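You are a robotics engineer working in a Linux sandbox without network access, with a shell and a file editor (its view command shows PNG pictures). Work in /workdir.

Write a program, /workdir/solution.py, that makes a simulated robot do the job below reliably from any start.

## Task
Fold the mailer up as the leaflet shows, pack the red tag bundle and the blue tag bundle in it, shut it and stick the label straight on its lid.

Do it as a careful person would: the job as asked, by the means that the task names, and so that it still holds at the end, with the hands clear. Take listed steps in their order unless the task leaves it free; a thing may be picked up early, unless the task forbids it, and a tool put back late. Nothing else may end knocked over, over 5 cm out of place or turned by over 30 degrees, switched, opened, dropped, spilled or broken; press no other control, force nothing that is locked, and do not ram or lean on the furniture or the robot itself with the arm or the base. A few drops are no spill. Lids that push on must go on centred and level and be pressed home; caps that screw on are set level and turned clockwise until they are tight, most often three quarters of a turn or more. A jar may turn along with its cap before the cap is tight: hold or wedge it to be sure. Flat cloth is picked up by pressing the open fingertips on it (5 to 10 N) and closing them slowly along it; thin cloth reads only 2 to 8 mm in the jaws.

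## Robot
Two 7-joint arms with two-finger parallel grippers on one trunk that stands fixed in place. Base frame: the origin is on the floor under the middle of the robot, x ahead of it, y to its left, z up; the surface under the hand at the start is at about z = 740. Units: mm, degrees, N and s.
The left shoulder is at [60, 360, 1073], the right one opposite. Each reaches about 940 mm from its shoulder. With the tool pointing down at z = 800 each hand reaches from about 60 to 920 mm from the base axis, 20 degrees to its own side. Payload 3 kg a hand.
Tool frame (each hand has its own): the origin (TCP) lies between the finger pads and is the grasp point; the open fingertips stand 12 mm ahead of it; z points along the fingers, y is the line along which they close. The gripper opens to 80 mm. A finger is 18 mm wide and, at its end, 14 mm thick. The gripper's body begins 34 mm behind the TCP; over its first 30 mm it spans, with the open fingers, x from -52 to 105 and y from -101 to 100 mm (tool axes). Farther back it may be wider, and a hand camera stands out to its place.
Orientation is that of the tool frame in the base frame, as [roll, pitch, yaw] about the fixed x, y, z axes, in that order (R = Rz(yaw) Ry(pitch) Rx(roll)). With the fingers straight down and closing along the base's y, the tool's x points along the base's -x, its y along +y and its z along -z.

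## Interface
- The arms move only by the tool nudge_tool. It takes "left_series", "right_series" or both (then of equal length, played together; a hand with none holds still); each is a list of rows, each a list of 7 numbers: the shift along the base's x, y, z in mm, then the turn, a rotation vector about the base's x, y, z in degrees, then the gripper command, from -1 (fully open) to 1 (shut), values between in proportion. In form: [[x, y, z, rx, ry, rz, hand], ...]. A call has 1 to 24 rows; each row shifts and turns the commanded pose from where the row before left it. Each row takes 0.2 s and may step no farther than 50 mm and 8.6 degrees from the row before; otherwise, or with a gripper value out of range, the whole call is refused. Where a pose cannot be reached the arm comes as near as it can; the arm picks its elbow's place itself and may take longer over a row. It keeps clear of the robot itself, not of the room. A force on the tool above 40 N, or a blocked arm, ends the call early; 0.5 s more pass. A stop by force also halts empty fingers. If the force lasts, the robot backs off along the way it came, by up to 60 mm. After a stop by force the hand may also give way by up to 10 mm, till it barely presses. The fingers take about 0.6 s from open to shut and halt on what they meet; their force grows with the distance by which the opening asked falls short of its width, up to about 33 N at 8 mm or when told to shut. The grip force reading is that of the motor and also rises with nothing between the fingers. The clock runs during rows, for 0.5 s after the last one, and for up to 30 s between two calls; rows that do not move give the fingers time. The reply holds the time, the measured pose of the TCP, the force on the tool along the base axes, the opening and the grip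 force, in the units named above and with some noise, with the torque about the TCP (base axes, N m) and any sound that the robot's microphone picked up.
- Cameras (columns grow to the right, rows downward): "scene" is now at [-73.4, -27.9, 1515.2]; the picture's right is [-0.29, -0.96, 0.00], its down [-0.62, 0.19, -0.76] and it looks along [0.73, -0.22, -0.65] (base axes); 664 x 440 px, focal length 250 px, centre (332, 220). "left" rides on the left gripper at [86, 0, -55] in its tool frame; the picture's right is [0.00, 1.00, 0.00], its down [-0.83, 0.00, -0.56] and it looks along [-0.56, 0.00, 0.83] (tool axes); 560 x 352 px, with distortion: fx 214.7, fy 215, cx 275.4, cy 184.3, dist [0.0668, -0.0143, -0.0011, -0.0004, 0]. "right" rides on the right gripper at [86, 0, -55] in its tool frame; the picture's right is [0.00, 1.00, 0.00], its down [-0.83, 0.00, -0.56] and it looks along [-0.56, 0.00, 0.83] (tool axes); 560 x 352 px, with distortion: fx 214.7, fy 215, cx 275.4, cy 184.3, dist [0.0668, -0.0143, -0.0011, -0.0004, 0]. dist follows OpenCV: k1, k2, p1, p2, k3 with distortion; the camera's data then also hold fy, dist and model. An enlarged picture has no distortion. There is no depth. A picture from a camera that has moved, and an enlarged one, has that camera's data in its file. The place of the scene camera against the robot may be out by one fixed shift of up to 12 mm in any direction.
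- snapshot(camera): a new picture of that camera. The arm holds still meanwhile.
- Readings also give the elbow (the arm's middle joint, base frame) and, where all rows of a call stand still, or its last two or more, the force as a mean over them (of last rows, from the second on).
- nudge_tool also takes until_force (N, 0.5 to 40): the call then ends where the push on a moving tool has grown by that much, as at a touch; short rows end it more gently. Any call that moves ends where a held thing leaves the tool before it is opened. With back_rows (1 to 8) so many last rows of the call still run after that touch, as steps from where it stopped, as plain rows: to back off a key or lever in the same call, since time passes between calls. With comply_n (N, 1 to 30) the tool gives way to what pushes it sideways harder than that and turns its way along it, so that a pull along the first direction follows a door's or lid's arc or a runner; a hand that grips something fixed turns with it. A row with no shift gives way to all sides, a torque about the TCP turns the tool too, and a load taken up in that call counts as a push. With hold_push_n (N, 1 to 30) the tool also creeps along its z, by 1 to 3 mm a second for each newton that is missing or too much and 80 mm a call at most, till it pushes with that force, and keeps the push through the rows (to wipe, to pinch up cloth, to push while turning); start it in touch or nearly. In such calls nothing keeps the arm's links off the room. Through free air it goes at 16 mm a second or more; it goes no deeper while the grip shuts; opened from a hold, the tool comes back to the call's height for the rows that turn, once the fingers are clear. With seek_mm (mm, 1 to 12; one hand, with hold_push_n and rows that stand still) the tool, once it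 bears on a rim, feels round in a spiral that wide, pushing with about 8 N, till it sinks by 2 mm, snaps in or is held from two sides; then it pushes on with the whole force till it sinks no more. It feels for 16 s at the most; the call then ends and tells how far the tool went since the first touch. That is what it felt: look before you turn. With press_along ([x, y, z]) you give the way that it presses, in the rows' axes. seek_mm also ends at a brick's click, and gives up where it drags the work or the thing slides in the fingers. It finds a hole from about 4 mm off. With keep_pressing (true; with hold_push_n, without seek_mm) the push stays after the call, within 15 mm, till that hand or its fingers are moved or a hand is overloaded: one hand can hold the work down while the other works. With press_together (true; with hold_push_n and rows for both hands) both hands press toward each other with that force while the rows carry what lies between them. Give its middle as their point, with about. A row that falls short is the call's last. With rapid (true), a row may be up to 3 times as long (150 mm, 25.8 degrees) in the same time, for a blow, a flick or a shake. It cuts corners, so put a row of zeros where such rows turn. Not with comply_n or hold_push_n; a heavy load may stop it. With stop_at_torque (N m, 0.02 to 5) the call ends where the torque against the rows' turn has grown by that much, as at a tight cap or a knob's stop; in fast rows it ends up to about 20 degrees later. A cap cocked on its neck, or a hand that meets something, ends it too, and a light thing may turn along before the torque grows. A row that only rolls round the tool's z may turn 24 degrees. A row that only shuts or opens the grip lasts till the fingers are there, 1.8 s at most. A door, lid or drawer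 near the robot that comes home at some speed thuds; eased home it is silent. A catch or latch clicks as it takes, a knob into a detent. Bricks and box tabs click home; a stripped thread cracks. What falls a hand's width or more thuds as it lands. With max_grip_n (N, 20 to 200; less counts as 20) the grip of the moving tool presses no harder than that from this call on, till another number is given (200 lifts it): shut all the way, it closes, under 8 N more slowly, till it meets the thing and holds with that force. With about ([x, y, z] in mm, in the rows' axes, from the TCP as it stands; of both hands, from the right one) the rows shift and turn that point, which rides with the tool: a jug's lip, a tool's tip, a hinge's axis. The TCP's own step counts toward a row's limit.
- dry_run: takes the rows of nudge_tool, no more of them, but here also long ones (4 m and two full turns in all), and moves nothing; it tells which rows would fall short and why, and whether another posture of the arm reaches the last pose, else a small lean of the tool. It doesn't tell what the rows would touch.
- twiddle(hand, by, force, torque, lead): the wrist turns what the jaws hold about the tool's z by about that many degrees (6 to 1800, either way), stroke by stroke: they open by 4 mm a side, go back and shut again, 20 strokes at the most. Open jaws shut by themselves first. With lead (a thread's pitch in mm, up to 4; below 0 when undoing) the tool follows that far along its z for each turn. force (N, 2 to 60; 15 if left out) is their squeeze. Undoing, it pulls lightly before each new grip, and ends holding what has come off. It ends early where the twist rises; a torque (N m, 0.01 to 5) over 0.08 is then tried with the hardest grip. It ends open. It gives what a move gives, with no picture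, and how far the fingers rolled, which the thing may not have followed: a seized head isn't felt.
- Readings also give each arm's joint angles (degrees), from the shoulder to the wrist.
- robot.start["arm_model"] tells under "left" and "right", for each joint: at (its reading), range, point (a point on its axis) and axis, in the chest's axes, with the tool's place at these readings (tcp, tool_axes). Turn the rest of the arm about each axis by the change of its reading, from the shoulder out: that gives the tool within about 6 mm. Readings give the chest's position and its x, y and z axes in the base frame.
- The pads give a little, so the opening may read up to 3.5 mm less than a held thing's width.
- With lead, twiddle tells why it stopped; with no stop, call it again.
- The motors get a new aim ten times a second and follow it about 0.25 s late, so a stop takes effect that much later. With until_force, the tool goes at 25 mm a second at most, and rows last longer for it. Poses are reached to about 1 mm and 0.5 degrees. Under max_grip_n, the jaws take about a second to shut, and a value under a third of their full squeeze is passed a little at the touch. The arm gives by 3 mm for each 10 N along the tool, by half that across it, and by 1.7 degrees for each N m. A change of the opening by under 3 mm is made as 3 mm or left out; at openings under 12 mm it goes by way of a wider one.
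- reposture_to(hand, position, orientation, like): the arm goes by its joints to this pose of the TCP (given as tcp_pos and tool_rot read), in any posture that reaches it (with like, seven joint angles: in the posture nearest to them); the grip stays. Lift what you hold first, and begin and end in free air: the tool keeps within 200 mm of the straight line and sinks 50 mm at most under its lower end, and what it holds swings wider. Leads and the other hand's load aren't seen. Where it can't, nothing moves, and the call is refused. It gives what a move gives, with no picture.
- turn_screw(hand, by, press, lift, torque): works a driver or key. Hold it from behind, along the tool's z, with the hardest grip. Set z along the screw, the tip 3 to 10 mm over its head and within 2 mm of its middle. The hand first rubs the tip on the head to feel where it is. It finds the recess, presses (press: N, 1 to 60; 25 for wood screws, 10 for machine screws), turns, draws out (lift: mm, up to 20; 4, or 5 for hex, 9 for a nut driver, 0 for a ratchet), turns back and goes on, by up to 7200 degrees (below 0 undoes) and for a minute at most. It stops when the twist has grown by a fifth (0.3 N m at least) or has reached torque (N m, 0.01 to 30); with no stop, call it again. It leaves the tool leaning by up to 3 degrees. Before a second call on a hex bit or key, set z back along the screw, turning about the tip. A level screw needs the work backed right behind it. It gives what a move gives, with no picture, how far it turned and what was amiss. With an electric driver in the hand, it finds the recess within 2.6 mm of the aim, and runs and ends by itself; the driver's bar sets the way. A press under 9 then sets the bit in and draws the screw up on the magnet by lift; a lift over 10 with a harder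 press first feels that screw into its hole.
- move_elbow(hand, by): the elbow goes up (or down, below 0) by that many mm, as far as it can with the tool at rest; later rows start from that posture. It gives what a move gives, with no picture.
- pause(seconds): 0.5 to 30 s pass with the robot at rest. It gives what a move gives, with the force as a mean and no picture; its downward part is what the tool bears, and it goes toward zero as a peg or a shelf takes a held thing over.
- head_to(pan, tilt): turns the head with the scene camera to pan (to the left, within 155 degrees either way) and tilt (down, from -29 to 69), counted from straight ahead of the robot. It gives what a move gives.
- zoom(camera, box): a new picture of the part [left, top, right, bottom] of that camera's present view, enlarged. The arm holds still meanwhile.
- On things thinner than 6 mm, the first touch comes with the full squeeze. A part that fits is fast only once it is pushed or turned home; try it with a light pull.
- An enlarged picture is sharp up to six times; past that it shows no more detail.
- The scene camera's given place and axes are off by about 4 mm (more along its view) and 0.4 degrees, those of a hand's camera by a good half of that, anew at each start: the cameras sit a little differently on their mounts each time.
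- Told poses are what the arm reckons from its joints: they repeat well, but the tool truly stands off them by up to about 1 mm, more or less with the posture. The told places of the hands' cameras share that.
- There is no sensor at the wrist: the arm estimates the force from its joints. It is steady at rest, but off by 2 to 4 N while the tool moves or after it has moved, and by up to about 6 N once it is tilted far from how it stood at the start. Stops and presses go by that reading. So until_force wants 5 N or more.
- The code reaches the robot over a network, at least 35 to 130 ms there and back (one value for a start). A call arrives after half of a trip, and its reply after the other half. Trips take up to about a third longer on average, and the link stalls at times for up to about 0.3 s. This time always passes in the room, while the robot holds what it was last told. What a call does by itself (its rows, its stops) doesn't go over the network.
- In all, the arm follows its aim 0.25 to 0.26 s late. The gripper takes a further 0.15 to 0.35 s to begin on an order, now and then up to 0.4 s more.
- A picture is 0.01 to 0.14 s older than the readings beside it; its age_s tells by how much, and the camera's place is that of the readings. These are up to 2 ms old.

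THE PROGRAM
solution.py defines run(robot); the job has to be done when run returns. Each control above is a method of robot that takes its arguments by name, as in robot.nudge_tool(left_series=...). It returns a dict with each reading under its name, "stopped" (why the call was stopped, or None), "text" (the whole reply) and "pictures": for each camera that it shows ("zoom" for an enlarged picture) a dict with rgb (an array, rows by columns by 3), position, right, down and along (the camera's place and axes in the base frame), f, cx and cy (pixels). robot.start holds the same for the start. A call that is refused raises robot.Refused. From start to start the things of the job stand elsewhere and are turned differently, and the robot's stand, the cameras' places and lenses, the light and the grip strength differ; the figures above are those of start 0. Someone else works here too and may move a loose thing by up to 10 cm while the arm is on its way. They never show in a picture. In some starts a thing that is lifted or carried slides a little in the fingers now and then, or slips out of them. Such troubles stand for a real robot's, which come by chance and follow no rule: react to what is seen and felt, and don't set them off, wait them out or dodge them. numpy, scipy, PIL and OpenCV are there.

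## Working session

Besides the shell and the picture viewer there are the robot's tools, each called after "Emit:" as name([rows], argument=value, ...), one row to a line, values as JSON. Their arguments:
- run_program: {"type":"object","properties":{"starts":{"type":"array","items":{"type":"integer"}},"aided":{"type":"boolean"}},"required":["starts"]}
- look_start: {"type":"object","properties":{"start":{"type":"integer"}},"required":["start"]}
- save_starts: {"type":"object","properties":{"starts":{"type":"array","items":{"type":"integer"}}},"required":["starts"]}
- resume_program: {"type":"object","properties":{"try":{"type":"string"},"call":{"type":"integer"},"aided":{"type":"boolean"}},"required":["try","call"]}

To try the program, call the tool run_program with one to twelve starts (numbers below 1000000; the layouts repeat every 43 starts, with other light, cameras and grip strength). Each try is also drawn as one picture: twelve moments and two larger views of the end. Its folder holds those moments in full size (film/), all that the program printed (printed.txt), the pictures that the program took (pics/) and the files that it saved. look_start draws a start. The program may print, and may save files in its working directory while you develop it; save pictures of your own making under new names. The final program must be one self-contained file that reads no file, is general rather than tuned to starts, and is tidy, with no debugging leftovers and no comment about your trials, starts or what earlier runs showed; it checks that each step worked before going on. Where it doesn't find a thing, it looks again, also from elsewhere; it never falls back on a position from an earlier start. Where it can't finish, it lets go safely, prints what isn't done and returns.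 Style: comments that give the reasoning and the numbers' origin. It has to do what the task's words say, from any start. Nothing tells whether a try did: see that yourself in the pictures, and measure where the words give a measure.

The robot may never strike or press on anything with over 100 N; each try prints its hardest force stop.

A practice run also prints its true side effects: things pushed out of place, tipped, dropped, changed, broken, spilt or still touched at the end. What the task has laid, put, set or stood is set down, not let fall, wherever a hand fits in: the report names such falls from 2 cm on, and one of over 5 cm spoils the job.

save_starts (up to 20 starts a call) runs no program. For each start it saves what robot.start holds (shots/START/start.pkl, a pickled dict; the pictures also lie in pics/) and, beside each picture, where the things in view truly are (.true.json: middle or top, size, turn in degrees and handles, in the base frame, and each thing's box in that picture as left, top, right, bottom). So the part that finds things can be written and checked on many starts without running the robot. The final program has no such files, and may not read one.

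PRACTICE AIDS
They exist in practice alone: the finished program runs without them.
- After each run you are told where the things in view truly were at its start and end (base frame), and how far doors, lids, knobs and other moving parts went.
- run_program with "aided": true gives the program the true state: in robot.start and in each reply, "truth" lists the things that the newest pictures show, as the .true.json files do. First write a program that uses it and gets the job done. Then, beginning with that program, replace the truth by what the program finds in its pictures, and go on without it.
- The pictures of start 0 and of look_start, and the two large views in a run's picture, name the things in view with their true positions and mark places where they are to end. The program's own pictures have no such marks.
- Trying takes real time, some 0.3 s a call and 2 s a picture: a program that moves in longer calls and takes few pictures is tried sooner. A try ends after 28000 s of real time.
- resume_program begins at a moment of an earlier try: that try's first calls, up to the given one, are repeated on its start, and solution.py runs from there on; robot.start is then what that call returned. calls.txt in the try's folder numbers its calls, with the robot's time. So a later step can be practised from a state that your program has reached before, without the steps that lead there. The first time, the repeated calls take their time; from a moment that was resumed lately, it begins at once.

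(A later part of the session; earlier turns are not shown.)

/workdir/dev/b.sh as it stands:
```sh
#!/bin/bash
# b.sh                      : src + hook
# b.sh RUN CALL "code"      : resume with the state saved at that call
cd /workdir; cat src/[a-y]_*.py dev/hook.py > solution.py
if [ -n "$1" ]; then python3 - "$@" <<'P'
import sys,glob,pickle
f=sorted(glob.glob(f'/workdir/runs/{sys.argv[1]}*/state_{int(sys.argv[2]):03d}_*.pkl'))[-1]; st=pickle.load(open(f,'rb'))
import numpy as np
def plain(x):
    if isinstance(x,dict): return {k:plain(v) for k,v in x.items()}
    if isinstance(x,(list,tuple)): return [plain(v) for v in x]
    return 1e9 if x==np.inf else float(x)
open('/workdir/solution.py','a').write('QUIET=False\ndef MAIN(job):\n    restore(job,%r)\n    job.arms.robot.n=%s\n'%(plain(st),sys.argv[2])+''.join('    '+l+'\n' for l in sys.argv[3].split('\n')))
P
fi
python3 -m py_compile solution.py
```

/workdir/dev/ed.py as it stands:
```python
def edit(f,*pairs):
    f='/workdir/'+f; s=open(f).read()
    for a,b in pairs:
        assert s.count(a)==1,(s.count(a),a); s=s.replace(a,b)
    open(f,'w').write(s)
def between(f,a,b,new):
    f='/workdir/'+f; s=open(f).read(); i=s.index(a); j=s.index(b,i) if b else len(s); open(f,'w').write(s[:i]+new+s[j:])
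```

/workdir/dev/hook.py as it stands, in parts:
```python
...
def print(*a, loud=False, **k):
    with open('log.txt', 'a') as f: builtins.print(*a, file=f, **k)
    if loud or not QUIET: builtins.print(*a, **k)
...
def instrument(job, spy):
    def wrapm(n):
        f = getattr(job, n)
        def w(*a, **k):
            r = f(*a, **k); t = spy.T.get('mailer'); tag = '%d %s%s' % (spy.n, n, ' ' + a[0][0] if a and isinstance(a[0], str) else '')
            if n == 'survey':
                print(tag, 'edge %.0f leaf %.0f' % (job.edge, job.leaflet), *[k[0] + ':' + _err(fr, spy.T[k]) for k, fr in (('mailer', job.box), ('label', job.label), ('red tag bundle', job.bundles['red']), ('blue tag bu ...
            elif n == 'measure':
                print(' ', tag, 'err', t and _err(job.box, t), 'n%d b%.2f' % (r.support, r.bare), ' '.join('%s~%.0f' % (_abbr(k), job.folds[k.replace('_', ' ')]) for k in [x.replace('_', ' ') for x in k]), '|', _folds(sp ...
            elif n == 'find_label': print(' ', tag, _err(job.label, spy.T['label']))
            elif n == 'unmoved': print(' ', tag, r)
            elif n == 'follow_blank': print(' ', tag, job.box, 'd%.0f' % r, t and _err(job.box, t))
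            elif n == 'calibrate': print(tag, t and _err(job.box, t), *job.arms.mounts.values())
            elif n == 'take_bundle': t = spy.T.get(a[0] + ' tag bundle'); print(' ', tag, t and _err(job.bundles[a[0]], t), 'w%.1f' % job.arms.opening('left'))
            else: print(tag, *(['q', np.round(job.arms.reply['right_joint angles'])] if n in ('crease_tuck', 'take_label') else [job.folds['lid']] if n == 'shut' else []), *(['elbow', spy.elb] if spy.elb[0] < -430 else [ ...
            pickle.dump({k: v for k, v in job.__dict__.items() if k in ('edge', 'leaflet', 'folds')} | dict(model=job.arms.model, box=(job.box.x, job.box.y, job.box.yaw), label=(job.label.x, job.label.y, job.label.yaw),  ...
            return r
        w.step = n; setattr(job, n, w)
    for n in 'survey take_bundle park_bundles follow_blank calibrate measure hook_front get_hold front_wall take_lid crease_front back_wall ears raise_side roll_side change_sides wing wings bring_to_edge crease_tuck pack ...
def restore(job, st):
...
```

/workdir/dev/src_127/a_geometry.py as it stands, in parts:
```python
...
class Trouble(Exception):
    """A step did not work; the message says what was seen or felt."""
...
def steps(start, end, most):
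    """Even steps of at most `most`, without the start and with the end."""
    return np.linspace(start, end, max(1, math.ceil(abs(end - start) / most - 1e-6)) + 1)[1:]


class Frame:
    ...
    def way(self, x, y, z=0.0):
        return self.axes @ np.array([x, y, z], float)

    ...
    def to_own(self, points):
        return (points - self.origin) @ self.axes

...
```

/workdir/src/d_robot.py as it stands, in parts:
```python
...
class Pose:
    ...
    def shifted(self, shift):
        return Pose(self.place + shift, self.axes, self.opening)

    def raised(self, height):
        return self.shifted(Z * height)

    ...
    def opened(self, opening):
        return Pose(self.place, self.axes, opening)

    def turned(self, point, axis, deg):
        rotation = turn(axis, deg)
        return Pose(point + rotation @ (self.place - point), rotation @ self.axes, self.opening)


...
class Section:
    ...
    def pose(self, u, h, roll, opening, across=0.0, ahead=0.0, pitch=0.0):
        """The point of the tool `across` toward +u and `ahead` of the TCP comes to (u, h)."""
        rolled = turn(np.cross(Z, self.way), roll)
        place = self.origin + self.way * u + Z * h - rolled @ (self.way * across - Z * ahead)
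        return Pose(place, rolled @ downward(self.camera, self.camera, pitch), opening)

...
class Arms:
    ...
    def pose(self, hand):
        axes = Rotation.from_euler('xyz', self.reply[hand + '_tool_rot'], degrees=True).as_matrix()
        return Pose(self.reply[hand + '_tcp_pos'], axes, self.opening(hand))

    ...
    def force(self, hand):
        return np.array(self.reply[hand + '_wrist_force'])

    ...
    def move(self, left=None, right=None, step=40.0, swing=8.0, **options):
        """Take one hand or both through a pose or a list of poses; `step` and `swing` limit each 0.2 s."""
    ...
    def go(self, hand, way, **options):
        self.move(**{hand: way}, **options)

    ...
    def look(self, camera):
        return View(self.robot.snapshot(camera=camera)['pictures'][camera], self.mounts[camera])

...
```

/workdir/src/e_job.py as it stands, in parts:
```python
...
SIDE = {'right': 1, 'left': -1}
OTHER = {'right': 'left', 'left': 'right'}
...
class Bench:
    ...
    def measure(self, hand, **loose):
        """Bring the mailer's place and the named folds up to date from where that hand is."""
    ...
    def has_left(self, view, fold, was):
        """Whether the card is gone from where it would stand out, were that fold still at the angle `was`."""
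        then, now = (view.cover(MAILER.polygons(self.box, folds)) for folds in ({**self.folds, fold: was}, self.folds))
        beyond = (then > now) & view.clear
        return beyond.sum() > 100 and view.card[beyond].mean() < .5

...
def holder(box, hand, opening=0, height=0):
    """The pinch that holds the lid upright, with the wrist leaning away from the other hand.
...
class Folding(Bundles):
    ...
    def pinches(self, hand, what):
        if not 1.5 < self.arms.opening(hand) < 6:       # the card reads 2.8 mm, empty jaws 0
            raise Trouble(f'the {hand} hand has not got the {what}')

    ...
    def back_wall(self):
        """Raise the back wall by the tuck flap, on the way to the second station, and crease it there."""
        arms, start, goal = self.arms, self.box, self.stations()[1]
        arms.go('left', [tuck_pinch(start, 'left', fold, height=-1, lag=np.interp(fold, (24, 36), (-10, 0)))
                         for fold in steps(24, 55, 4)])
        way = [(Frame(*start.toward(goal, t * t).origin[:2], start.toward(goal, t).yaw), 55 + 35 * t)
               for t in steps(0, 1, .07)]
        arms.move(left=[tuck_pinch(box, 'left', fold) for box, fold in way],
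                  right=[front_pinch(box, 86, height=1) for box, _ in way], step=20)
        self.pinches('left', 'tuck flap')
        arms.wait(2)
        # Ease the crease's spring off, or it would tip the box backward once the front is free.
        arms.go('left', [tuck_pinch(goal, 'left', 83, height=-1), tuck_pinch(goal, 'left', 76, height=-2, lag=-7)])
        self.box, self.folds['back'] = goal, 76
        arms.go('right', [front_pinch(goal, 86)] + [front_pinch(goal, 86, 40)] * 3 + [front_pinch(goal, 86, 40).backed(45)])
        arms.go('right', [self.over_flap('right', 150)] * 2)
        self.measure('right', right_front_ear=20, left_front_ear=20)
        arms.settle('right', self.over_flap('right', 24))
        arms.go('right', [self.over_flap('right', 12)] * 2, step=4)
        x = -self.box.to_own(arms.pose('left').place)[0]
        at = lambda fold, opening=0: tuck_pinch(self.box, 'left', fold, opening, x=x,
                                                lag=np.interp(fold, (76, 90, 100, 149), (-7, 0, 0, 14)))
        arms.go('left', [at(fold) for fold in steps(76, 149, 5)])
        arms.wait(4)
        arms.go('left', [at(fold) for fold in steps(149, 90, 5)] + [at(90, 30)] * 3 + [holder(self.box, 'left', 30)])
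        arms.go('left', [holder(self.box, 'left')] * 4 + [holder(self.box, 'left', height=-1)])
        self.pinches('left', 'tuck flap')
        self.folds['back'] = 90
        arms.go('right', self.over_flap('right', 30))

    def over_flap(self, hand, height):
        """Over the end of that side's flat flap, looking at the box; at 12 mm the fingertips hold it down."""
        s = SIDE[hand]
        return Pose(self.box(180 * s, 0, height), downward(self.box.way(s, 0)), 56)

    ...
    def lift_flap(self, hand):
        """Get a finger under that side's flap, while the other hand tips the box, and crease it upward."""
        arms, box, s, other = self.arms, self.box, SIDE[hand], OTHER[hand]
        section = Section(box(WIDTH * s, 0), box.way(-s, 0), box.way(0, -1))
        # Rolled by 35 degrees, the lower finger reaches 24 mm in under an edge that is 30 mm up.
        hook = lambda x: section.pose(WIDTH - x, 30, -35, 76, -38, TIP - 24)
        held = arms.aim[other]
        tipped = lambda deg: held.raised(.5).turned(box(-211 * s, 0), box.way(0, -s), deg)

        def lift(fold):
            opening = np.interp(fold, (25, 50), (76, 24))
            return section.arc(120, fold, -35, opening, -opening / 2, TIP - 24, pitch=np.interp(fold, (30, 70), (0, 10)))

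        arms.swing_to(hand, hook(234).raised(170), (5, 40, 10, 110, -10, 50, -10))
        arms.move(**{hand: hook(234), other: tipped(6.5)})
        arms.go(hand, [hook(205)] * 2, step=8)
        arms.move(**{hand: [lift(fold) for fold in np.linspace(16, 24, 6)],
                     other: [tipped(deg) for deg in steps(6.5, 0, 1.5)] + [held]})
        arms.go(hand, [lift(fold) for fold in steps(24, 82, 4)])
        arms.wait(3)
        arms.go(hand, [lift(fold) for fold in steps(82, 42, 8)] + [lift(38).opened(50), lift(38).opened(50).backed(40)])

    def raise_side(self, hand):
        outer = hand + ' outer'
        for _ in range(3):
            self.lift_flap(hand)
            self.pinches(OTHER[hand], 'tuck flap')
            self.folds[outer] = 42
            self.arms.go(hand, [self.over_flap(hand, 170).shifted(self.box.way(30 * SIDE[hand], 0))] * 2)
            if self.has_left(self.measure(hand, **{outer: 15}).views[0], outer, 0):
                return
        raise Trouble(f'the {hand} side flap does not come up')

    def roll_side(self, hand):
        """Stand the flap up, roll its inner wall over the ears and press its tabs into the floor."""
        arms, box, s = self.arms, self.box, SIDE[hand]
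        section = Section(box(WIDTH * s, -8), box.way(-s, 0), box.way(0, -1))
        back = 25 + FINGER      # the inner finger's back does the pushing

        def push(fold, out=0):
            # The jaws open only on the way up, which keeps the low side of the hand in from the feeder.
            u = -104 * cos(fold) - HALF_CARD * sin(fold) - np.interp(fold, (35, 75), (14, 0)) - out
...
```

View /workdir/t.png

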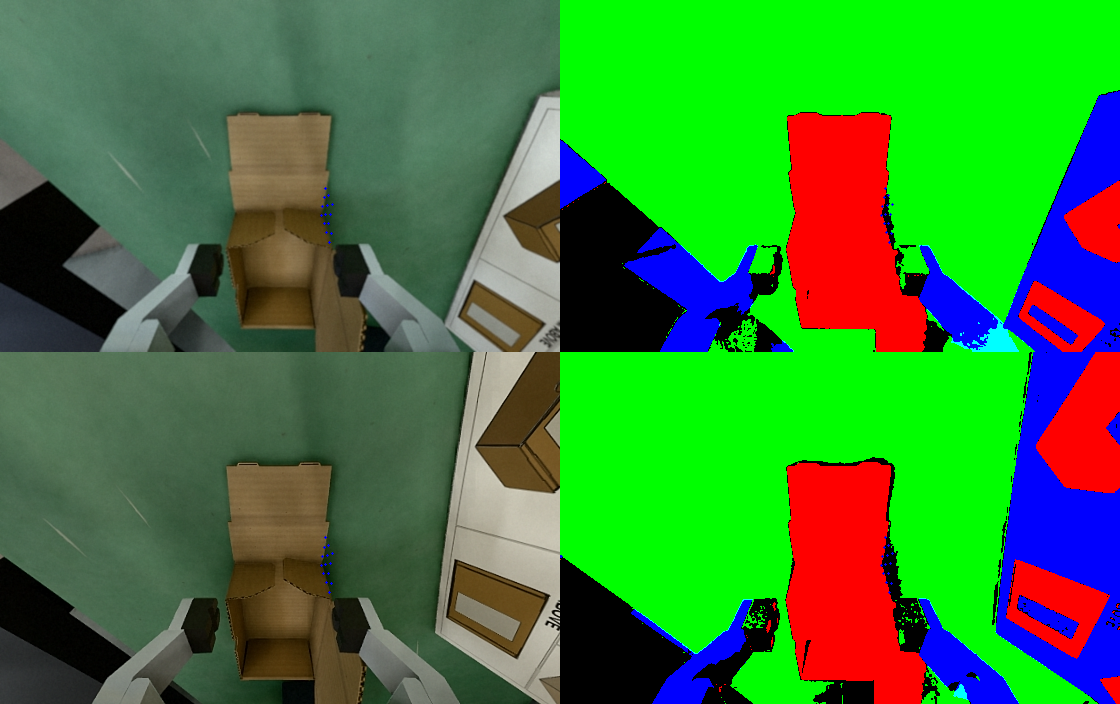

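```bash
cd /workdir; cat dev/mont.py; ls runs/145_start8/ | tr '\n' ' '; python3 dev/mont.py 145_start8 3 0.75 't0*_r' 't0*_s'
```

```text
import sys,glob,os
from PIL import Image,ImageDraw
# mont.py run cols scale names...
run=sorted(glob.glob(f'/workdir/runs/{sys.argv[1]}*'))[-1]; cols=int(sys.argv[2]); sc=float(sys.argv[3])
names=sys.argv[4:]
fs=[]
for n in names: fs+=sorted(glob.glob(f'{run}/p_{n}.png'))
ims=[Image.open(f) for f in fs]
w=int(max(i.width for i in ims)*sc); h=int(max(i.height for i in ims)*sc)
W=Image.new('RGB',(w*cols,h*((len(ims)+cols-1)//cols)))
for k,(i,f) in enumerate(zip(ims,fs)):
    i=i.resize((int(i.width*sc),int(i.height*sc)),Image.LANCZOS); ImageDraw.Draw(i).text((4,2),os.path.basename(f)[2:-4],fill=(255,255,0)); W.paste(i,(w*(k%cols),h*(k//cols)))
W.save('/workdir/t.png')
calls.txt film film.png log.txt p_t01_r.png p_t01_s.png p_t02_r.png p_t02_s.png p_t03_r.png p_t03_s.png pics printed.txt solution.py 
```

View /workdir/t.png

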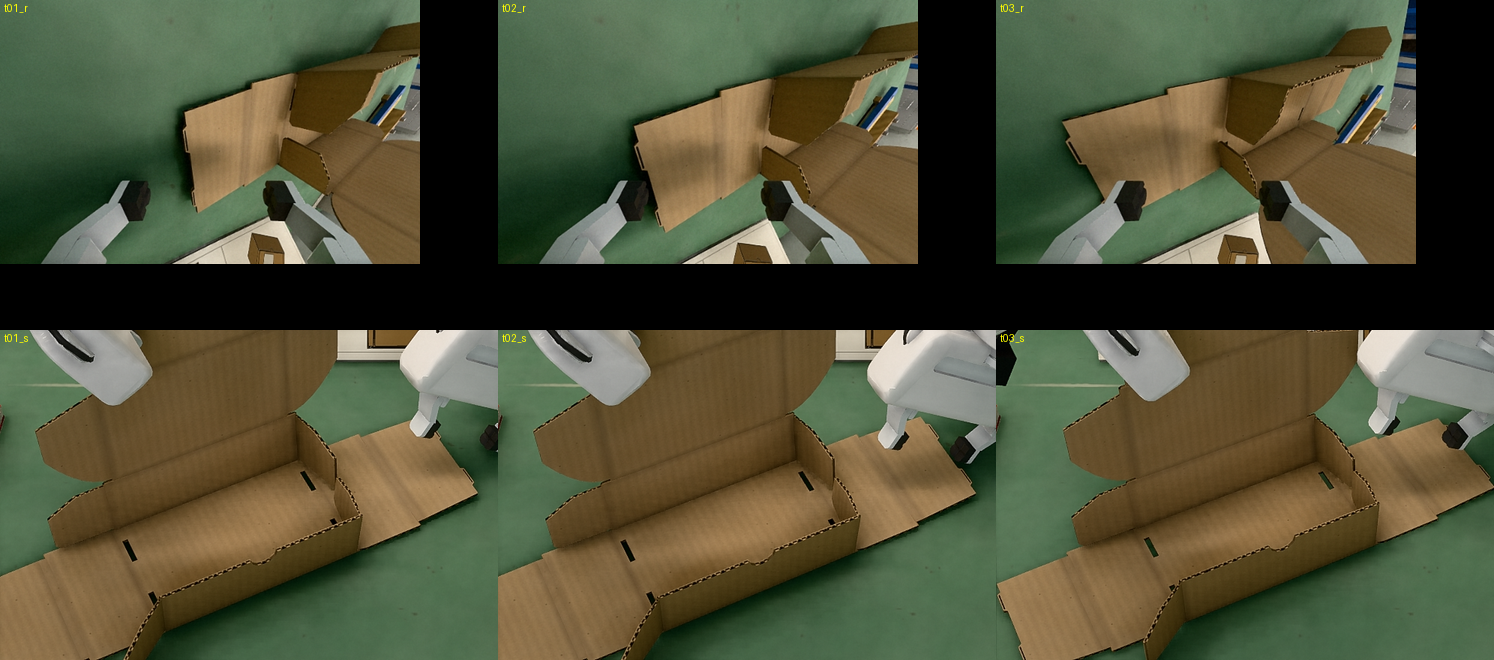

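```bash
cd /workdir; cat >> dev/hook.py <<'E'
def tip_test(job, hand='right', degs=(0, 1, 2, 4, 6.5)):
    arms, box, s, other = job.arms, job.box, SIDE[hand], OTHER[hand]; held = arms.aim[other]; spy = arms.robot
    for deg in degs:
        arms.go(other, [held.raised(.5).turned(box(-211 * s, 0), box.way(0, -s), deg)] * 2); r = arms.reply; arms.look(hand); T = spy.fresh
        print(deg, 'g%.1f w%.1f' % (r[other + '_gripper_force'], r[other + '_gripper_width']), 'F', arms.force(other) @ box.axes, 'T', (np.array(r[other + '_torque']) @ box.axes * 100).round(), box.to_own(np.array(T['mailer']['centre'])), box.to_own(np.array(T['mailer %s inner wall' % hand]['centre'])))
E
dev/b.sh 144_start8 134 "tip_test(job)"
```

```text
(no output)
```

Emit:
resume_program(try="runs/144_start8", call=134, aided=true)

```text
start 8: the program ran to its end; ended at 266 s after 10 calls; force stops 0; side effects: order box flap is still touched; picture: runs/146_start8/film.png
truly, at the start (base frame, mm): mailer middle [511.0, -70.0, 741.0], turned -59.0 degrees; red tag bundle middle [380.0, 292.0, 748.0], turned 126.0 degrees; mailer inside top [514.0, -68.0, 743.0], turned -59.0 degrees; blue tag bundle middle [573.0, 160.0, 748.0], turned -167.0 degrees; label middle [498.0, -342.0, 815.0], turned -102.0 degrees; mailer right front ear middle [497.0, -204.0, 741.0], turned to -0.0 degrees (shut 90.0, open 0.0); mailer right outer wall middle [571.0, -170.0, 741.0], turned to -0.0 degrees (shut 90.0, open 0.0); label feeder middle [538.0, -351.0, 777.0], turned -102.0 degrees; mailer right wall top middle [587.0, -197.0, 741.0], turned to 0.0 degrees (shut 90.0, open 0.0); mailer front wall middle [440.0, -112.0, 741.0], turned to 0.0 degrees (shut 90.0, open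 0.0); mailer right inner wall middle [603.0, -224.0, 741.0], turned to 0.0 degrees (shut 90.0, open 0.0); mailer left lid wing middle [601.0, 98.0, 741.0], turned to 0.0 degrees (shut 90.0, open 0.0); mailer right back ear middle [636.0, -121.0, 741.0], turned to 0.0 degrees (shut 90.0, open 0.0); mailer left back ear middle [525.0, 65.0, 741.0], turned to 0.0 degrees (shut 90.0, open 0.0); mailer back wall middle [582.0, -27.0, 741.0], turned to -0.0 degrees (shut 90.0, open 0.0); mailer left inner wall middle [418.0, 85.0, 741.0], turned to 0.0 degrees (shut 90.0, open 0.0)
truly, at the end (base frame, mm): mailer middle [552.0, 91.0, 753.0], turned -62.0 degrees; red tag bundle middle [656.0, 341.0, 748.0], turned 180.0 degrees; mailer inside top [555.0, 92.0, 754.0], turned -62.0 degrees; blue tag bundle middle [658.0, 421.0, 748.0], turned -180.0 degrees; label middle [498.0, -342.0, 815.0], turned -102.0 degrees; mailer tuck flap middle [590.0, 121.0, 944.0], turned to -1.2 degrees (shut 90.0, open 0.0); mailer left lid wing middle [548.0, 206.0, 864.0], turned to 0.1 degrees (shut 90.0, open 0.0); mailer lid middle [595.0, 120.0, 867.0], turned to 3.1 degrees (shut 90.0, open 0.0); mailer right lid wing middle [641.0, 34.0, 872.0], turned to -1.3 degrees (shut 90.0, open 0.0); mailer right inner wall middle [637.0, -68.0, 761.0], turned to 0.0 degrees (shut 90.0, open 0.0); mailer right wall top middle [622.0, -40.0, 759.0], turned to -0.1 degrees (shut 90.0, open 0.0); mailer right back ear middle [621.0, 27.0, 789.0], turned to 75.4 degrees (shut 90.0, open 0.0); mailer right outer wall middle [607.0, -12.0, 758.0], turned to 0.1 degrees (shut 90.0, open 0.0); mailer right front ear middle [561.0, -2.0, 782.0], turned to 83.3 degrees (shut 90.0, open 0.0); mailer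 back wall middle [598.0, 117.0, 787.0], turned to 83.9 degrees (shut 90.0, open 0.0); mailer left back ear middle [547.0, 213.0, 780.0], turned to -1.1 degrees (shut 90.0, open 0.0)
truly, parts that move: mailer right front ear turns from 90 (shut) to 0 (open) degrees: -0 at the start, -0 to 83.5 on the way, 83.3 at the end; mailer right outer wall turns from 90 (shut) to 0 (open) degrees: -0 at the start, -0 to 0.1 on the way, 0.1 at the end; mailer right wall top turns from 90 (shut) to 0 (open) degrees: 0 at the start, -0.1 to 0 on the way, -0.1 at the end; mailer front wall turns from 90 (shut) to 0 (open) degrees: 0 at the start, 0 to 0 on the way, 0 at the end; mailer right inner wall turns from 90 (shut) to 0 (open) degrees: 0 at the start, 0 to 0.1 on the way, 0 at the end; mailer left lid wing turns from 90 (shut) to 0 (open) degrees: 0 at the start, 0 to 0.1 on the way, 0.1 at the end; mailer right back ear turns from 90 (shut) to 0 (open) degrees: 0 at the start, 0 to 75.4 on the way, 75.4 at the end; mailer left back ear turns from 90 (shut) to 0 (open) degrees: 0 at the start, -1.1 to 0 on the way, -1.1 at the end
0 g30.2 w2.9 F [-0.3 -0.4  1.7] T [-11. -23.  -3.] [0.4 0.9 2. ] [180.7   0.7   2. ]
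1 g30.1 w2.9 F [ 0.3 -0.4  0.3] T [-6. 19.  3.] [2.3 2.2 4. ] [181.7   2.5   8. ]
2 g30.1 w2.9 F [-0.5  0.1 -0.7] T [ -1.  14. -18.] [-0.4  3.6  6. ] [179.9   3.4  12. ]
4 g30.3 w2.9 F [-0.7  0.7 -0.6] T [-11.   8. -24.] [-13.4   2.6   5. ] [167.4   3.3   5. ]
6.5 g29.9 w2.9 F [-0.4  0.5  0.3] T [ -9.  33. -14.] [-13.3   4.8  12. ] [167.    4.7  21. ]
```

```bash
cd /workdir; dev/b.sh 143_start8 134 "tip_test(job)"
```

```text
(no output)
```

Emit:
resume_program(try="runs/143_start8", call=134, aided=true)

```text
start 8: the program ran to its end; ended at 265 s after 10 calls; force stops 0; side effects: order box flap is still touched; picture: runs/147_start8/film.png
truly, at the start (base frame, mm): mailer middle [511.0, -70.0, 741.0], turned -59.0 degrees; red tag bundle middle [380.0, 292.0, 748.0], turned 126.0 degrees; mailer inside top [514.0, -68.0, 743.0], turned -59.0 degrees; blue tag bundle middle [573.0, 160.0, 748.0], turned -167.0 degrees; label middle [498.0, -342.0, 815.0], turned -102.0 degrees; mailer right front ear middle [497.0, -204.0, 741.0], turned to -0.0 degrees (shut 90.0, open 0.0); mailer right outer wall middle [571.0, -170.0, 741.0], turned to -0.0 degrees (shut 90.0, open 0.0); label feeder middle [538.0, -351.0, 777.0], turned -102.0 degrees; mailer right wall top middle [587.0, -197.0, 741.0], turned to 0.0 degrees (shut 90.0, open 0.0); mailer front wall middle [440.0, -112.0, 741.0], turned to 0.0 degrees (shut 90.0, open 0.0); mailer right inner wall middle [603.0, -224.0, 741.0], turned to 0.0 degrees (shut 90.0, open 0.0); mailer left lid wing middle [601.0, 98.0, 741.0], turned to 0.0 degrees (shut 90.0, open 0.0); mailer right back ear middle [636.0, -121.0, 741.0], turned to 0.0 degrees (shut 90.0, open 0.0); mailer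 left back ear middle [525.0, 65.0, 741.0], turned to 0.0 degrees (shut 90.0, open 0.0); mailer back wall middle [582.0, -27.0, 741.0], turned to -0.0 degrees (shut 90.0, open 0.0); mailer left inner wall middle [418.0, 85.0, 741.0], turned to 0.0 degrees (shut 90.0, open 0.0)
truly, at the end (base frame, mm): mailer middle [553.0, 91.0, 752.0], turned -62.0 degrees; red tag bundle middle [656.0, 341.0, 748.0], turned 180.0 degrees; mailer inside top [556.0, 93.0, 754.0], turned -62.0 degrees; blue tag bundle middle [658.0, 421.0, 748.0], turned -180.0 degrees; label middle [498.0, -342.0, 815.0], turned -102.0 degrees; mailer tuck flap middle [590.0, 121.0, 944.0], turned to -1.2 degrees (shut 90.0, open 0.0); mailer left lid wing middle [549.0, 206.0, 863.0], turned to 0.1 degrees (shut 90.0, open 0.0); mailer lid middle [595.0, 120.0, 867.0], turned to 3.1 degrees (shut 90.0, open 0.0); mailer right lid wing middle [642.0, 34.0, 872.0], turned to -1.2 degrees (shut 90.0, open 0.0); mailer right inner wall middle [638.0, -67.0, 761.0], turned to 0.0 degrees (shut 90.0, open 0.0); mailer right wall top middle [623.0, -40.0, 759.0], turned to -0.1 degrees (shut 90.0, open 0.0); mailer right back ear middle [622.0, 27.0, 789.0], turned to 74.4 degrees (shut 90.0, open 0.0); mailer right outer wall middle [608.0, -12.0, 758.0], turned to 0.2 degrees (shut 90.0, open 0.0); mailer right front ear middle [562.0, -2.0, 782.0], turned to 82.5 degrees (shut 90.0, open 0.0); mailer back wall middle [599.0, 118.0, 787.0], turned to 84.2 degrees (shut 90.0, open 0.0); mailer left back ear middle [548.0, 214.0, 780.0], turned to -1.1 degrees (shut 90.0, open 0.0)
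truly, parts that move: mailer right front ear turns from 90 (shut) to 0 (open) degrees: -0 at the start, -36.5 to 147.7 on the way, 82.5 at the end; mailer right outer wall turns from 90 (shut) to 0 (open) degrees: -0 at the start, -0 to 0.2 on the way, 0.2 at the end; mailer right wall top turns from 90 (shut) to 0 (open) degrees: 0 at the start, -0.1 to 0 on the way, -0.1 at the end; mailer front wall turns from 90 (shut) to 0 (open) degrees: 0 at the start, 0 to 89.9 on the way, 85.2 at the end; mailer right inner wall turns from 90 (shut) to 0 (open) degrees: 0 at the start, 0 to 0.1 on the way, 0 at the end; mailer left lid wing turns from 90 (shut) to 0 (open) degrees: 0 at the start, 0 to 0.1 on the way, 0.1 at the end; mailer right back ear turns from 90 (shut) to 0 (open) degrees: 0 at the start, -1.2 to 130 on the way, 74.4 at the end; mailer left back ear turns from 90 (shut) to 0 (open) degrees: 0 at the start, -1.2 to 0 on the way, -1.1 at the end
0 g29.6 w2.9 F [-1.2 -0.5  1.6] T [ 6. -8. -6.] [1.1 0.8 2. ] [180.5   1.    2. ]
1 g29.7 w2.9 F [-0.3 -1.1  0.3] T [25. 39. -4.] [0.7 2.2 4. ] [180.1   2.4   6. ]
2 g30.1 w2.9 F [ 0.6  0.3 -0.1] T [-1. 36.  3.] [0.2 3.5 6. ] [180.5   3.2  13. ]
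4 g29.9 w2.9 F [-0.6  0.2 -1. ] T [ 11.  26. -16.] [-13.6   5.3   5. ] [166.7   5.    6. ]
6.5 g29.8 w2.9 F [-0.2 -0.4  0.5] T [ 13.  26. -13.] [-13.1   6.1  12. ] [166.3   6.3  21. ]
```

```bash
cd /workdir; python3 - <<'E'
import sys; sys.path.insert(0,'dev')
from ed import *
edit('src/e_job.py',("""        arms.move(**{hand: hook(234), other: tipped(6.5)})
        arms.go(hand, [hook(205)] * 2, step=8)
        arms.move(**{hand: [lift(fold) for fold in np.linspace(16, 24, 6)],
                     other: [tipped(deg) for deg in steps(6.5, 0, 1.5)] + [held]})
""","""        # 6 degrees would do, but a box that turns in the pinch by 4 takes its flap 20 mm away and 30 mm down.
        arms.move(**{hand: hook(234), other: tipped(10)})
        arms.go(hand, [hook(190)] * 2, step=10)
        arms.move(**{hand: [hook(190).shifted(box.way(1.5 * k * s, 0, 2.5 * k)) for k in range(1, 8)] + [lift(24)],
                     other: [tipped(deg) for deg in steps(10, 0, 1.5)] + [held]})
"""))
E
dev/b.sh 144_start8 134 "trace(job,('right',),'lr',(1,2,3,5))
job.raise_side('right')"
```

```text
(no output)
```

Emit:
resume_program(try="runs/144_start8", call=134, aided=true)

```text
start 8: the program ran to its end; ended at 282 s after 13 calls; force stops 0; side effects: order box flap is still touched; picture: runs/148_start8/film.png
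truly, at the start (base frame, mm): mailer middle [511.0, -70.0, 741.0], turned -59.0 degrees; red tag bundle middle [380.0, 292.0, 748.0], turned 126.0 degrees; mailer inside top [514.0, -68.0, 743.0], turned -59.0 degrees; blue tag bundle middle [573.0, 160.0, 748.0], turned -167.0 degrees; label middle [498.0, -342.0, 815.0], turned -102.0 degrees; mailer right front ear middle [497.0, -204.0, 741.0], turned to -0.0 degrees (shut 90.0, open 0.0); mailer right outer wall middle [571.0, -170.0, 741.0], turned to -0.0 degrees (shut 90.0, open 0.0); label feeder middle [538.0, -351.0, 777.0], turned -102.0 degrees; mailer right wall top middle [587.0, -197.0, 741.0], turned to 0.0 degrees (shut 90.0, open 0.0); mailer front wall middle [440.0, -112.0, 741.0], turned to 0.0 degrees (shut 90.0, open 0.0); mailer right inner wall middle [603.0, -224.0, 741.0], turned to 0.0 degrees (shut 90.0, open 0.0); mailer left lid wing middle [601.0, 98.0, 741.0], turned to 0.0 degrees (shut 90.0, open 0.0); mailer right back ear middle [636.0, -121.0, 741.0], turned to 0.0 degrees (shut 90.0, open 0.0); mailer left back ear middle [525.0, 65.0, 741.0], turned to 0.0 degrees (shut 90.0, open 0.0); mailer back wall middle [582.0, -27.0, 741.0], turned to -0.0 degrees (shut 90.0, open 0.0); mailer left inner wall middle [418.0, 85.0, 741.0], turned to 0.0 degrees (shut 90.0, open 0.0)
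truly, at the end (base frame, mm): mailer middle [561.0, 78.0, 742.0], turned -62.0 degrees; red tag bundle middle [656.0, 341.0, 748.0], turned 180.0 degrees; mailer inside top [564.0, 80.0, 743.0], turned -62.0 degrees; blue tag bundle middle [658.0, 421.0, 748.0], turned -180.0 degrees; label middle [498.0, -342.0, 815.0], turned -102.0 degrees; mailer tuck flap middle [603.0, 101.0, 928.0], turned to -2.7 degrees (shut 90.0, open 0.0); mailer left lid wing middle [561.0, 190.0, 851.0], turned to 0.1 degrees (shut 90.0, open 0.0); mailer lid middle [607.0, 103.0, 851.0], turned to 7.8 degrees (shut 90.0, open 0.0); mailer right inner wall middle [633.0, -58.0, 805.0], turned to 1.4 degrees (shut 90.0, open 0.0); mailer right lid wing middle [654.0, 17.0, 851.0], turned to -1.2 degrees (shut 90.0, open 0.0); mailer right wall top middle [623.0, -38.0, 783.0], turned to 1.4 degrees (shut 90.0, open 0.0); mailer right outer wall middle [612.0, -18.0, 761.0], turned to 43.0 degrees (shut 90.0, open 0.0); mailer back wall middle [610.0, 105.0, 770.0], turned to 86.9 degrees (shut 90.0, open 0.0); mailer right front ear middle [573.0, -14.0, 771.0], turned to 83.5 degrees (shut 90.0, open 0.0); mailer right back ear middle [630.0, 16.0, 770.0], turned to 82.4 degrees (shut 90.0, open 0.0); mailer left back ear middle [559.0, 201.0, 769.0], turned to -1.1 degrees (shut 90.0, open 0.0)
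truly, parts that move: mailer right front ear turns from 90 (shut) to 0 (open) degrees: -0 at the start, -0 to 88.8 on the way, 83.5 at the end; mailer right outer wall turns from 90 (shut) to 0 (open) degrees: -0 at the start, -0 to 85.9 on the way, 43 at the end; mailer right wall top turns from 90 (shut) to 0 (open) degrees: 0 at the start, -0.1 to 9 on the way, 1.4 at the end; mailer front wall turns from 90 (shut) to 0 (open) degrees: 0 at the start, 0 to 84.9 on the way, 84.9 at the end; mailer right inner wall turns from 90 (shut) to 0 (open) degrees: 0 at the start, 0 to 8.2 on the way, 1.4 at the end; mailer left lid wing turns from 90 (shut) to 0 (open) degrees: 0 at the start, 0 to 0.1 on the way, 0.1 at the end; mailer right back ear turns from 90 (shut) to 0 (open) degrees: 0 at the start, 0 to 88.9 on the way, 82.4 at the end; mailer left back ear turns from 90 (shut) to 0 (open) degrees: 0 at the start, -1.1 to 0 on the way, -1.1 at the end
  > t01 l [-85.5  51.9 228.1] e[ 0.2 -0.1  0.5] F[-1.5 -0.7 -0.4] w2.9 r [196.4  -0.5  42.9] e[ 0.2 -0.5  0.6] F[-0.5  0.1 -0.8] w75.7 
       BW=82 L=3 RBE=75 RFE=83 @-24.0,6.0,-0.2 t8
  > t02 l [-85.2  51.9 228.1] e[ 0.5 -0.2  0.5] F[-1.5 -0.8 -0.4] w2.9 r [152.4  -0.7  42.8] e[ 0.2 -0.7  0.5] F[-1.   0.9 -1.5] w75.7 
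       BW=82 FW=85 L=3 RBE=75 RFE=83 @-24.0,6.0,-0.2 t8
  > t03 l [-48.8  53.  208.5] e[-0.7  1.   6.7] F[-6.4 -0.4 11.5] w2.9 r [160.5  -0.6  62.6] e[ 0.4 -0.6  0.2] F[ 0.1 -1.2 -0.6] w75.9 
       BW=89 FW=85 L=5 RBE=75 RFE=83 RIW=8 ROW=15 RWT=9 @1.0,6.2,-0.2 t0
  > t05 l [-48.1  53.3 207.8] e[0.  1.2 6. ] F[-3.9 -0.9 12. ] w2.9 r [178.9  -1.9 112.8] e[-0.2 -0.5  0.4] F[-1.8 -0.3  0. ] w49.5 
       BW=87 L=8 RBE=82 RFE=84 ROW=44 TF=-3 @2.4,6.6,-0.2 t0
  147 measure r err 0.9,0.6,-0.1 n229 b0.00 RO~45 | BW=87 L=8 RBE=82 RFE=84 ROW=43 TF=-3
147 raise_side r
```

```bash
cd /workdir; python3 - <<'E'
import sys; sys.path.insert(0,'dev')
from ed import *
f='src/e_job.py'
edit(f,("""        arms.go('left', [at(fold) for fold in steps(149, 90, 5)] + [at(90, 30)] * 3 + [holder(self.box, 'left', 30)])
        arms.go('left', [holder(self.box, 'left')] * 4 + [holder(self.box, 'left', height=-1)])
        self.pinches('left', 'tuck flap')
""","""        arms.go('left', [at(fold) for fold in steps(149, 90, 5)])
        self.renew_hold('left')
"""),
("""    def over_flap(self, hand, height):""","""    def renew_hold(self, hand):
        \"\"\"Loosen the pinch on the tuck flap, so that the box settles on the table, and take it afresh.\"\"\"
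        self.arms.go(hand, [self.arms.aim[hand].opened(30)] * 3 + [holder(self.box, hand, 30)])
        self.arms.go(hand, [holder(self.box, hand)] * 4 + [holder(self.box, hand, height=-1)])
        self.pinches(hand, 'tuck flap')

    def over_flap(self, hand, height):"""))
between(f,"    def raise_side(","    def roll_side(",'''    def raise_side(self, hand):
        arms, outer, other = self.arms, hand + ' outer', OTHER[hand]
        for _ in range(3):
            self.lift_flap(hand)
            self.pinches(other, 'tuck flap')
            self.folds[outer] = 42
            arms.go(hand, [self.over_flap(hand, 170).shifted(self.box.way(30 * SIDE[hand], 0))] * 2)
            view = self.measure(hand, **{outer: 15}).views[0]
            if np.linalg.norm(arms.pose(other).place - holder(self.box, other).place) > 6:     # it slid in the pinch
                self.renew_hold(other)
                self.measure(hand)
            if self.has_left(view, outer, 0):
                return
        raise Trouble(f'the {hand} side flap does not come up')

''')
edit('dev/hook.py',("else [job.folds['lid']] if n == 'shut' else [])","else [job.folds['lid']] if n == 'shut' else [(job.arms.pose(OTHER[a[0]]).place - holder(job.box, OTHER[a[0]]).place) @ job.box.axes] if n in ('ears', 'raise_side') else [])"),("back_wall ears raise_side","back_wall renew_hold lift_flap ears raise_side"))
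E
dev/b.sh 144_start8 134 "global QUIET; QUIET=True
go_on(job,'raise_side right')
summary(job)"
```

```text
(no output)
```

Emit:
resume_program(try="runs/144_start8", call=134, aided=true)

```text
start 8: the program ran to its end; ended at 741 s after 211 calls; force stops 1, the hardest at 40 N; side effects: none; picture: runs/149_start8/film.png
truly, at the start (base frame, mm): mailer middle [511.0, -70.0, 741.0], turned -59.0 degrees; red tag bundle middle [380.0, 292.0, 748.0], turned 126.0 degrees; mailer inside top [514.0, -68.0, 743.0], turned -59.0 degrees; blue tag bundle middle [573.0, 160.0, 748.0], turned -167.0 degrees; label middle [498.0, -342.0, 815.0], turned -102.0 degrees; mailer right front ear middle [497.0, -204.0, 741.0], turned to -0.0 degrees (shut 90.0, open 0.0); mailer right outer wall middle [571.0, -170.0, 741.0], turned to -0.0 degrees (shut 90.0, open 0.0); label feeder middle [538.0, -351.0, 777.0], turned -102.0 degrees; mailer right wall top middle [587.0, -197.0, 741.0], turned to 0.0 degrees (shut 90.0, open 0.0); mailer front wall middle [440.0, -112.0, 741.0], turned to 0.0 degrees (shut 90.0, open 0.0); mailer right inner wall middle [603.0, -224.0, 741.0], turned to 0.0 degrees (shut 90.0, open 0.0); mailer left lid wing middle [601.0, 98.0, 741.0], turned to 0.0 degrees (shut 90.0, open 0.0); mailer right back ear middle [636.0, -121.0, 741.0], turned to 0.0 degrees (shut 90.0, open 0.0); mailer left back ear middle [525.0, 65.0, 741.0], turned to 0.0 degrees (shut 90.0, open 0.0); mailer back wall middle [582.0, -27.0, 741.0], turned to -0.0 degrees (shut 90.0, open 0.0); mailer left inner wall middle [418.0, 85.0, 741.0], turned to 0.0 degrees (shut 90.0, open 0.0)
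truly, at the end (base frame, mm): label middle [555.0, -71.0, 798.0], turned -108.0 degrees; label feeder middle [538.0, -351.0, 777.0], turned -102.0 degrees; head plate middle [490.0, 497.0, 758.0], turned 0.0 degrees; plate rest middle [490.0, 536.0, 746.0], turned -90.0 degrees; stripper plate middle [490.0, 575.0, 756.0], turned 0.0 degrees; stop pin middle [570.0, 670.0, 788.0], turned -90.0 degrees; mailer right wall top middle [536.0, -134.0, 799.0], turned to 87.4 degrees (shut 90.0, open 0.0); punch block middle [525.0, 670.0, 762.0], turned -90.0 degrees; mailer right outer wall middle [535.0, -137.0, 770.0], turned to 89.5 degrees (shut 90.0, open 0.0); mailer right lid wing middle [540.0, -127.0, 775.0], turned to 88.9 degrees (shut 90.0, open 0.0); mailer right inner wall middle [538.0, -131.0, 771.0], turned to 91.9 degrees (shut 90.0, open 0.0); mailer lid middle [564.0, -54.0, 796.0], turned to 91.5 degrees (shut 90.0, open 0.0); mailer back wall middle [615.0, -71.0, 770.0], turned to 91.0 degrees (shut 90.0, open 0.0); mailer front wall middle [513.0, -36.0, 770.0], turned to 89.4 degrees (shut 90.0, open 0.0); mailer tuck flap middle [515.0, -37.0, 769.0], turned to 88.0 degrees (shut 90.0, open 0.0)
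truly, parts that move: mailer right front ear turns from 90 (shut) to 0 (open) degrees: -0 at the start, -0 to 90 on the way, 89.5 at the end; mailer right outer wall turns from 90 (shut) to 0 (open) degrees: -0 at the start, -5.3 to 90.4 on the way, 89.5 at the end; mailer right wall top turns from 90 (shut) to 0 (open) degrees: 0 at the start, -2.2 to 98.7 on the way, 87.4 at the end; mailer front wall turns from 90 (shut) to 0 (open) degrees: 0 at the start, 0 to 89.9 on the way, 89.4 at the end; mailer right inner wall turns from 90 (shut) to 0 (open) degrees: 0 at the start, -1.8 to 108.2 on the way, 91.9 at the end; mailer left lid wing turns from 90 (shut) to 0 (open) degrees: 0 at the start, -1.3 to 159.5 on the way, 88.9 at the end; mailer right back ear turns from 90 (shut) to 0 (open) degrees: 0 at the start, 0 to 90 on the way, 89.5 at the end; mailer left back ear turns from 90 (shut) to 0 (open) degrees: 0 at the start, -1.1 to 130.3 on the way, 89.5 at the end
   !162 ['stopped in row 6 (right hand): the held thing left the tool; the commanded pose is now the measured one']
   !209 ['stopped in row 10 (left hand): the force on the tool passed its limit at 40 N (the readings are from after the stop); th']
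   !340 ['stopped in row 4 (right hand): the arm was blocked; the commanded pose is now the measured one']
END lid 91.5 label 19.0,-3.0,1.0 [796.0, 800.0]
```

```bash
cd /workdir; cut -c1-130 runs/149_start8/log.txt | grep -v 'measure . err.* | [BFL].*RIW=90'
```

```text
141 lift_flap r
  143 measure r err 1.2,0.4,-0.0 n273 b0.00 RO~2 | BW=89 L=6 RBE=75 RFE=83
145 renew_hold l
  146 measure r err 0.3,0.5,-0.1 n297 b0.00  | BW=88 L=3 RBE=75 RFE=83
153 lift_flap r
  155 measure r err -0.3,0.6,-0.2 n211 b0.00 RO~45 | BW=88 L=5 RBE=84 RFE=84 ROW=43
155 raise_side r [ 1.6 -2.9 -0.2]
   !162 ['stopped in row 6 (right hand): the held thing left the tool; the commanded pose is now the measured one']
   !164 ['heard: click, click']
165 roll_side r
  171 measure r err 0.0,0.7,-0.3 n165 b0.00  | BW=90 FW=88 RBE=90 RFE=90 RIW=91 ROW=90 RWT=88
  174 unmoved r True
175 take_tuck r
175 change_sides
  177 measure l err -1.2,1.5,0.2 n144 b0.00  | LFE=-33 L=3 RBE=90 RWT=88
  192 measure l err -1.6,1.2,-0.1 n172 b0.00 LBE~75 LFE~84 | LBE=76 LFE=86 L=3 RBE=90 RWT=88
192 ears l [-1.3 -0.1 -0.1]
199 lift_flap l
  201 measure l err 1.1,1.1,0.3 n115 b0.00 LO~45 | BW=89 LOW=44 L=4 RBE=90 RIW=91 RWT=88
201 raise_side l [ 0.6 -3.2 -0. ]
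   !209 ['stopped in row 10 (left hand): the force on the tool passed its limit at 40 N (the readings are from after the stop); th
   !212 ['heard: click, click']
213 roll_side l
  216 measure l err 0.4,0.1,0.4 n82 b0.00  | LBE=90 LFE=90 LIW=90 LOW=90 LWT=89 L=3 RBE=90 RWT=88
222 wing l
  226 unmoved l True
227 take_tuck l
  229 measure r err -0.7,0.7,0.4 n115 b0.00  | LLW=88 LWT=89 RBE=90 RFE=90 RIW=91 ROW=90 RWT=88
235 wing r
236 wings
  240 measure r err -0.3,1.9,0.4 n239 b0.00 RW~88 LW~88 L~2 | BW=90 FW=90 LIW=90 LLW=88 LOW=90 LWT=89 RIW=91 RLW=88 RWT=88
241 put_back
241 set_wings
  244 unmoved r True
245 anchor
254 crease_tuck q [ -3. -21.   2. 147.   1.  54.  -2.]
  260 take_bundle r -1.2,0.1,0.2 w38.9
  262 measure l err 1.0,0.5,-0.9 n91 b0.00  | FW=90 LFE=90 LIW=90 LLW=87 LOW=90 LWT=89 L=-13 RFE=90 RIW=91 ROW=90 RWT=88
267 pack r
  269 measure l err 0.2,1.2,0.1 n244 b0.00  | BW=91 FW=90 LIW=90 LLW=87 LOW=90 LWT=89 L=-13 RIW=91 RLW=88 RWT=88 TF=60
  276 take_bundle b -5.8,0.5,-0.2 w38.9
  278 measure l err 0.9,0.7,0.0 n95 b0.00  | FW=90 LBE=90 LFE=90 LIW=90 LLW=87 LOW=90 LWT=89 L=-13 RFE=90 RIW=91 RWT=88
283 pack b
  285 measure l err 0.2,1.6,-0.1 n242 b0.00  | BW=91 FW=90 LIW=90 LLW=87 LOW=90 LWT=89 L=-13 RIW=91 RLW=88 RWT=88 TF=60
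285 fill
  289 measure r err -0.8,2.0,-0.1 n247 b0.00 RW~88 LW~87 L~-17 | BW=91 FW=90 LIW=90 LLW=87 LOW=90 LWT=89 L=-13 RIW=91 RLW=88 RWT=8
292 carry_box
  294 measure r err -0.1,1.2,-0.2 n237 b0.00 RW~88 LW~87 L~-17 | BW=91 FW=90 LIW=90 LLW=87 LWT=89 L=-13 RIW=92 RLW=88 ROW=90 RWT=8
295 put_back
295 set_wings
  298 unmoved r True
299 anchor
311 shut 90
  315 find_label -0.1,0.6,-0.7
322 take_label q [  1.  -7.   7. 158. -96.  31.  25.]
  325 measure l err -0.0,0.2,-0.5 n126 b0.00  | BW=91 FW=89 LWT=89 L=92 RBE=90 RFE=90 RIW=92 RLW=89 ROW=90 RWT=87 TF=88
326 bring_label
331 stick_label
   !340 ['stopped in row 4 (right hand): the arm was blocked; the commanded pose is now the measured one']
  343 measure r err 0.7,0.7,-0.0 n138 b0.00  | BW=91 FW=89 LWT=89 L=92 RBE=90 RFE=90 RIW=92 RLW=89 ROW=90 RWT=87 TF=88
344 smooth_label elbow (-445, 340)
END lid 91.5 label 19.0,-3.0,1.0 [796.0, 800.0]
```

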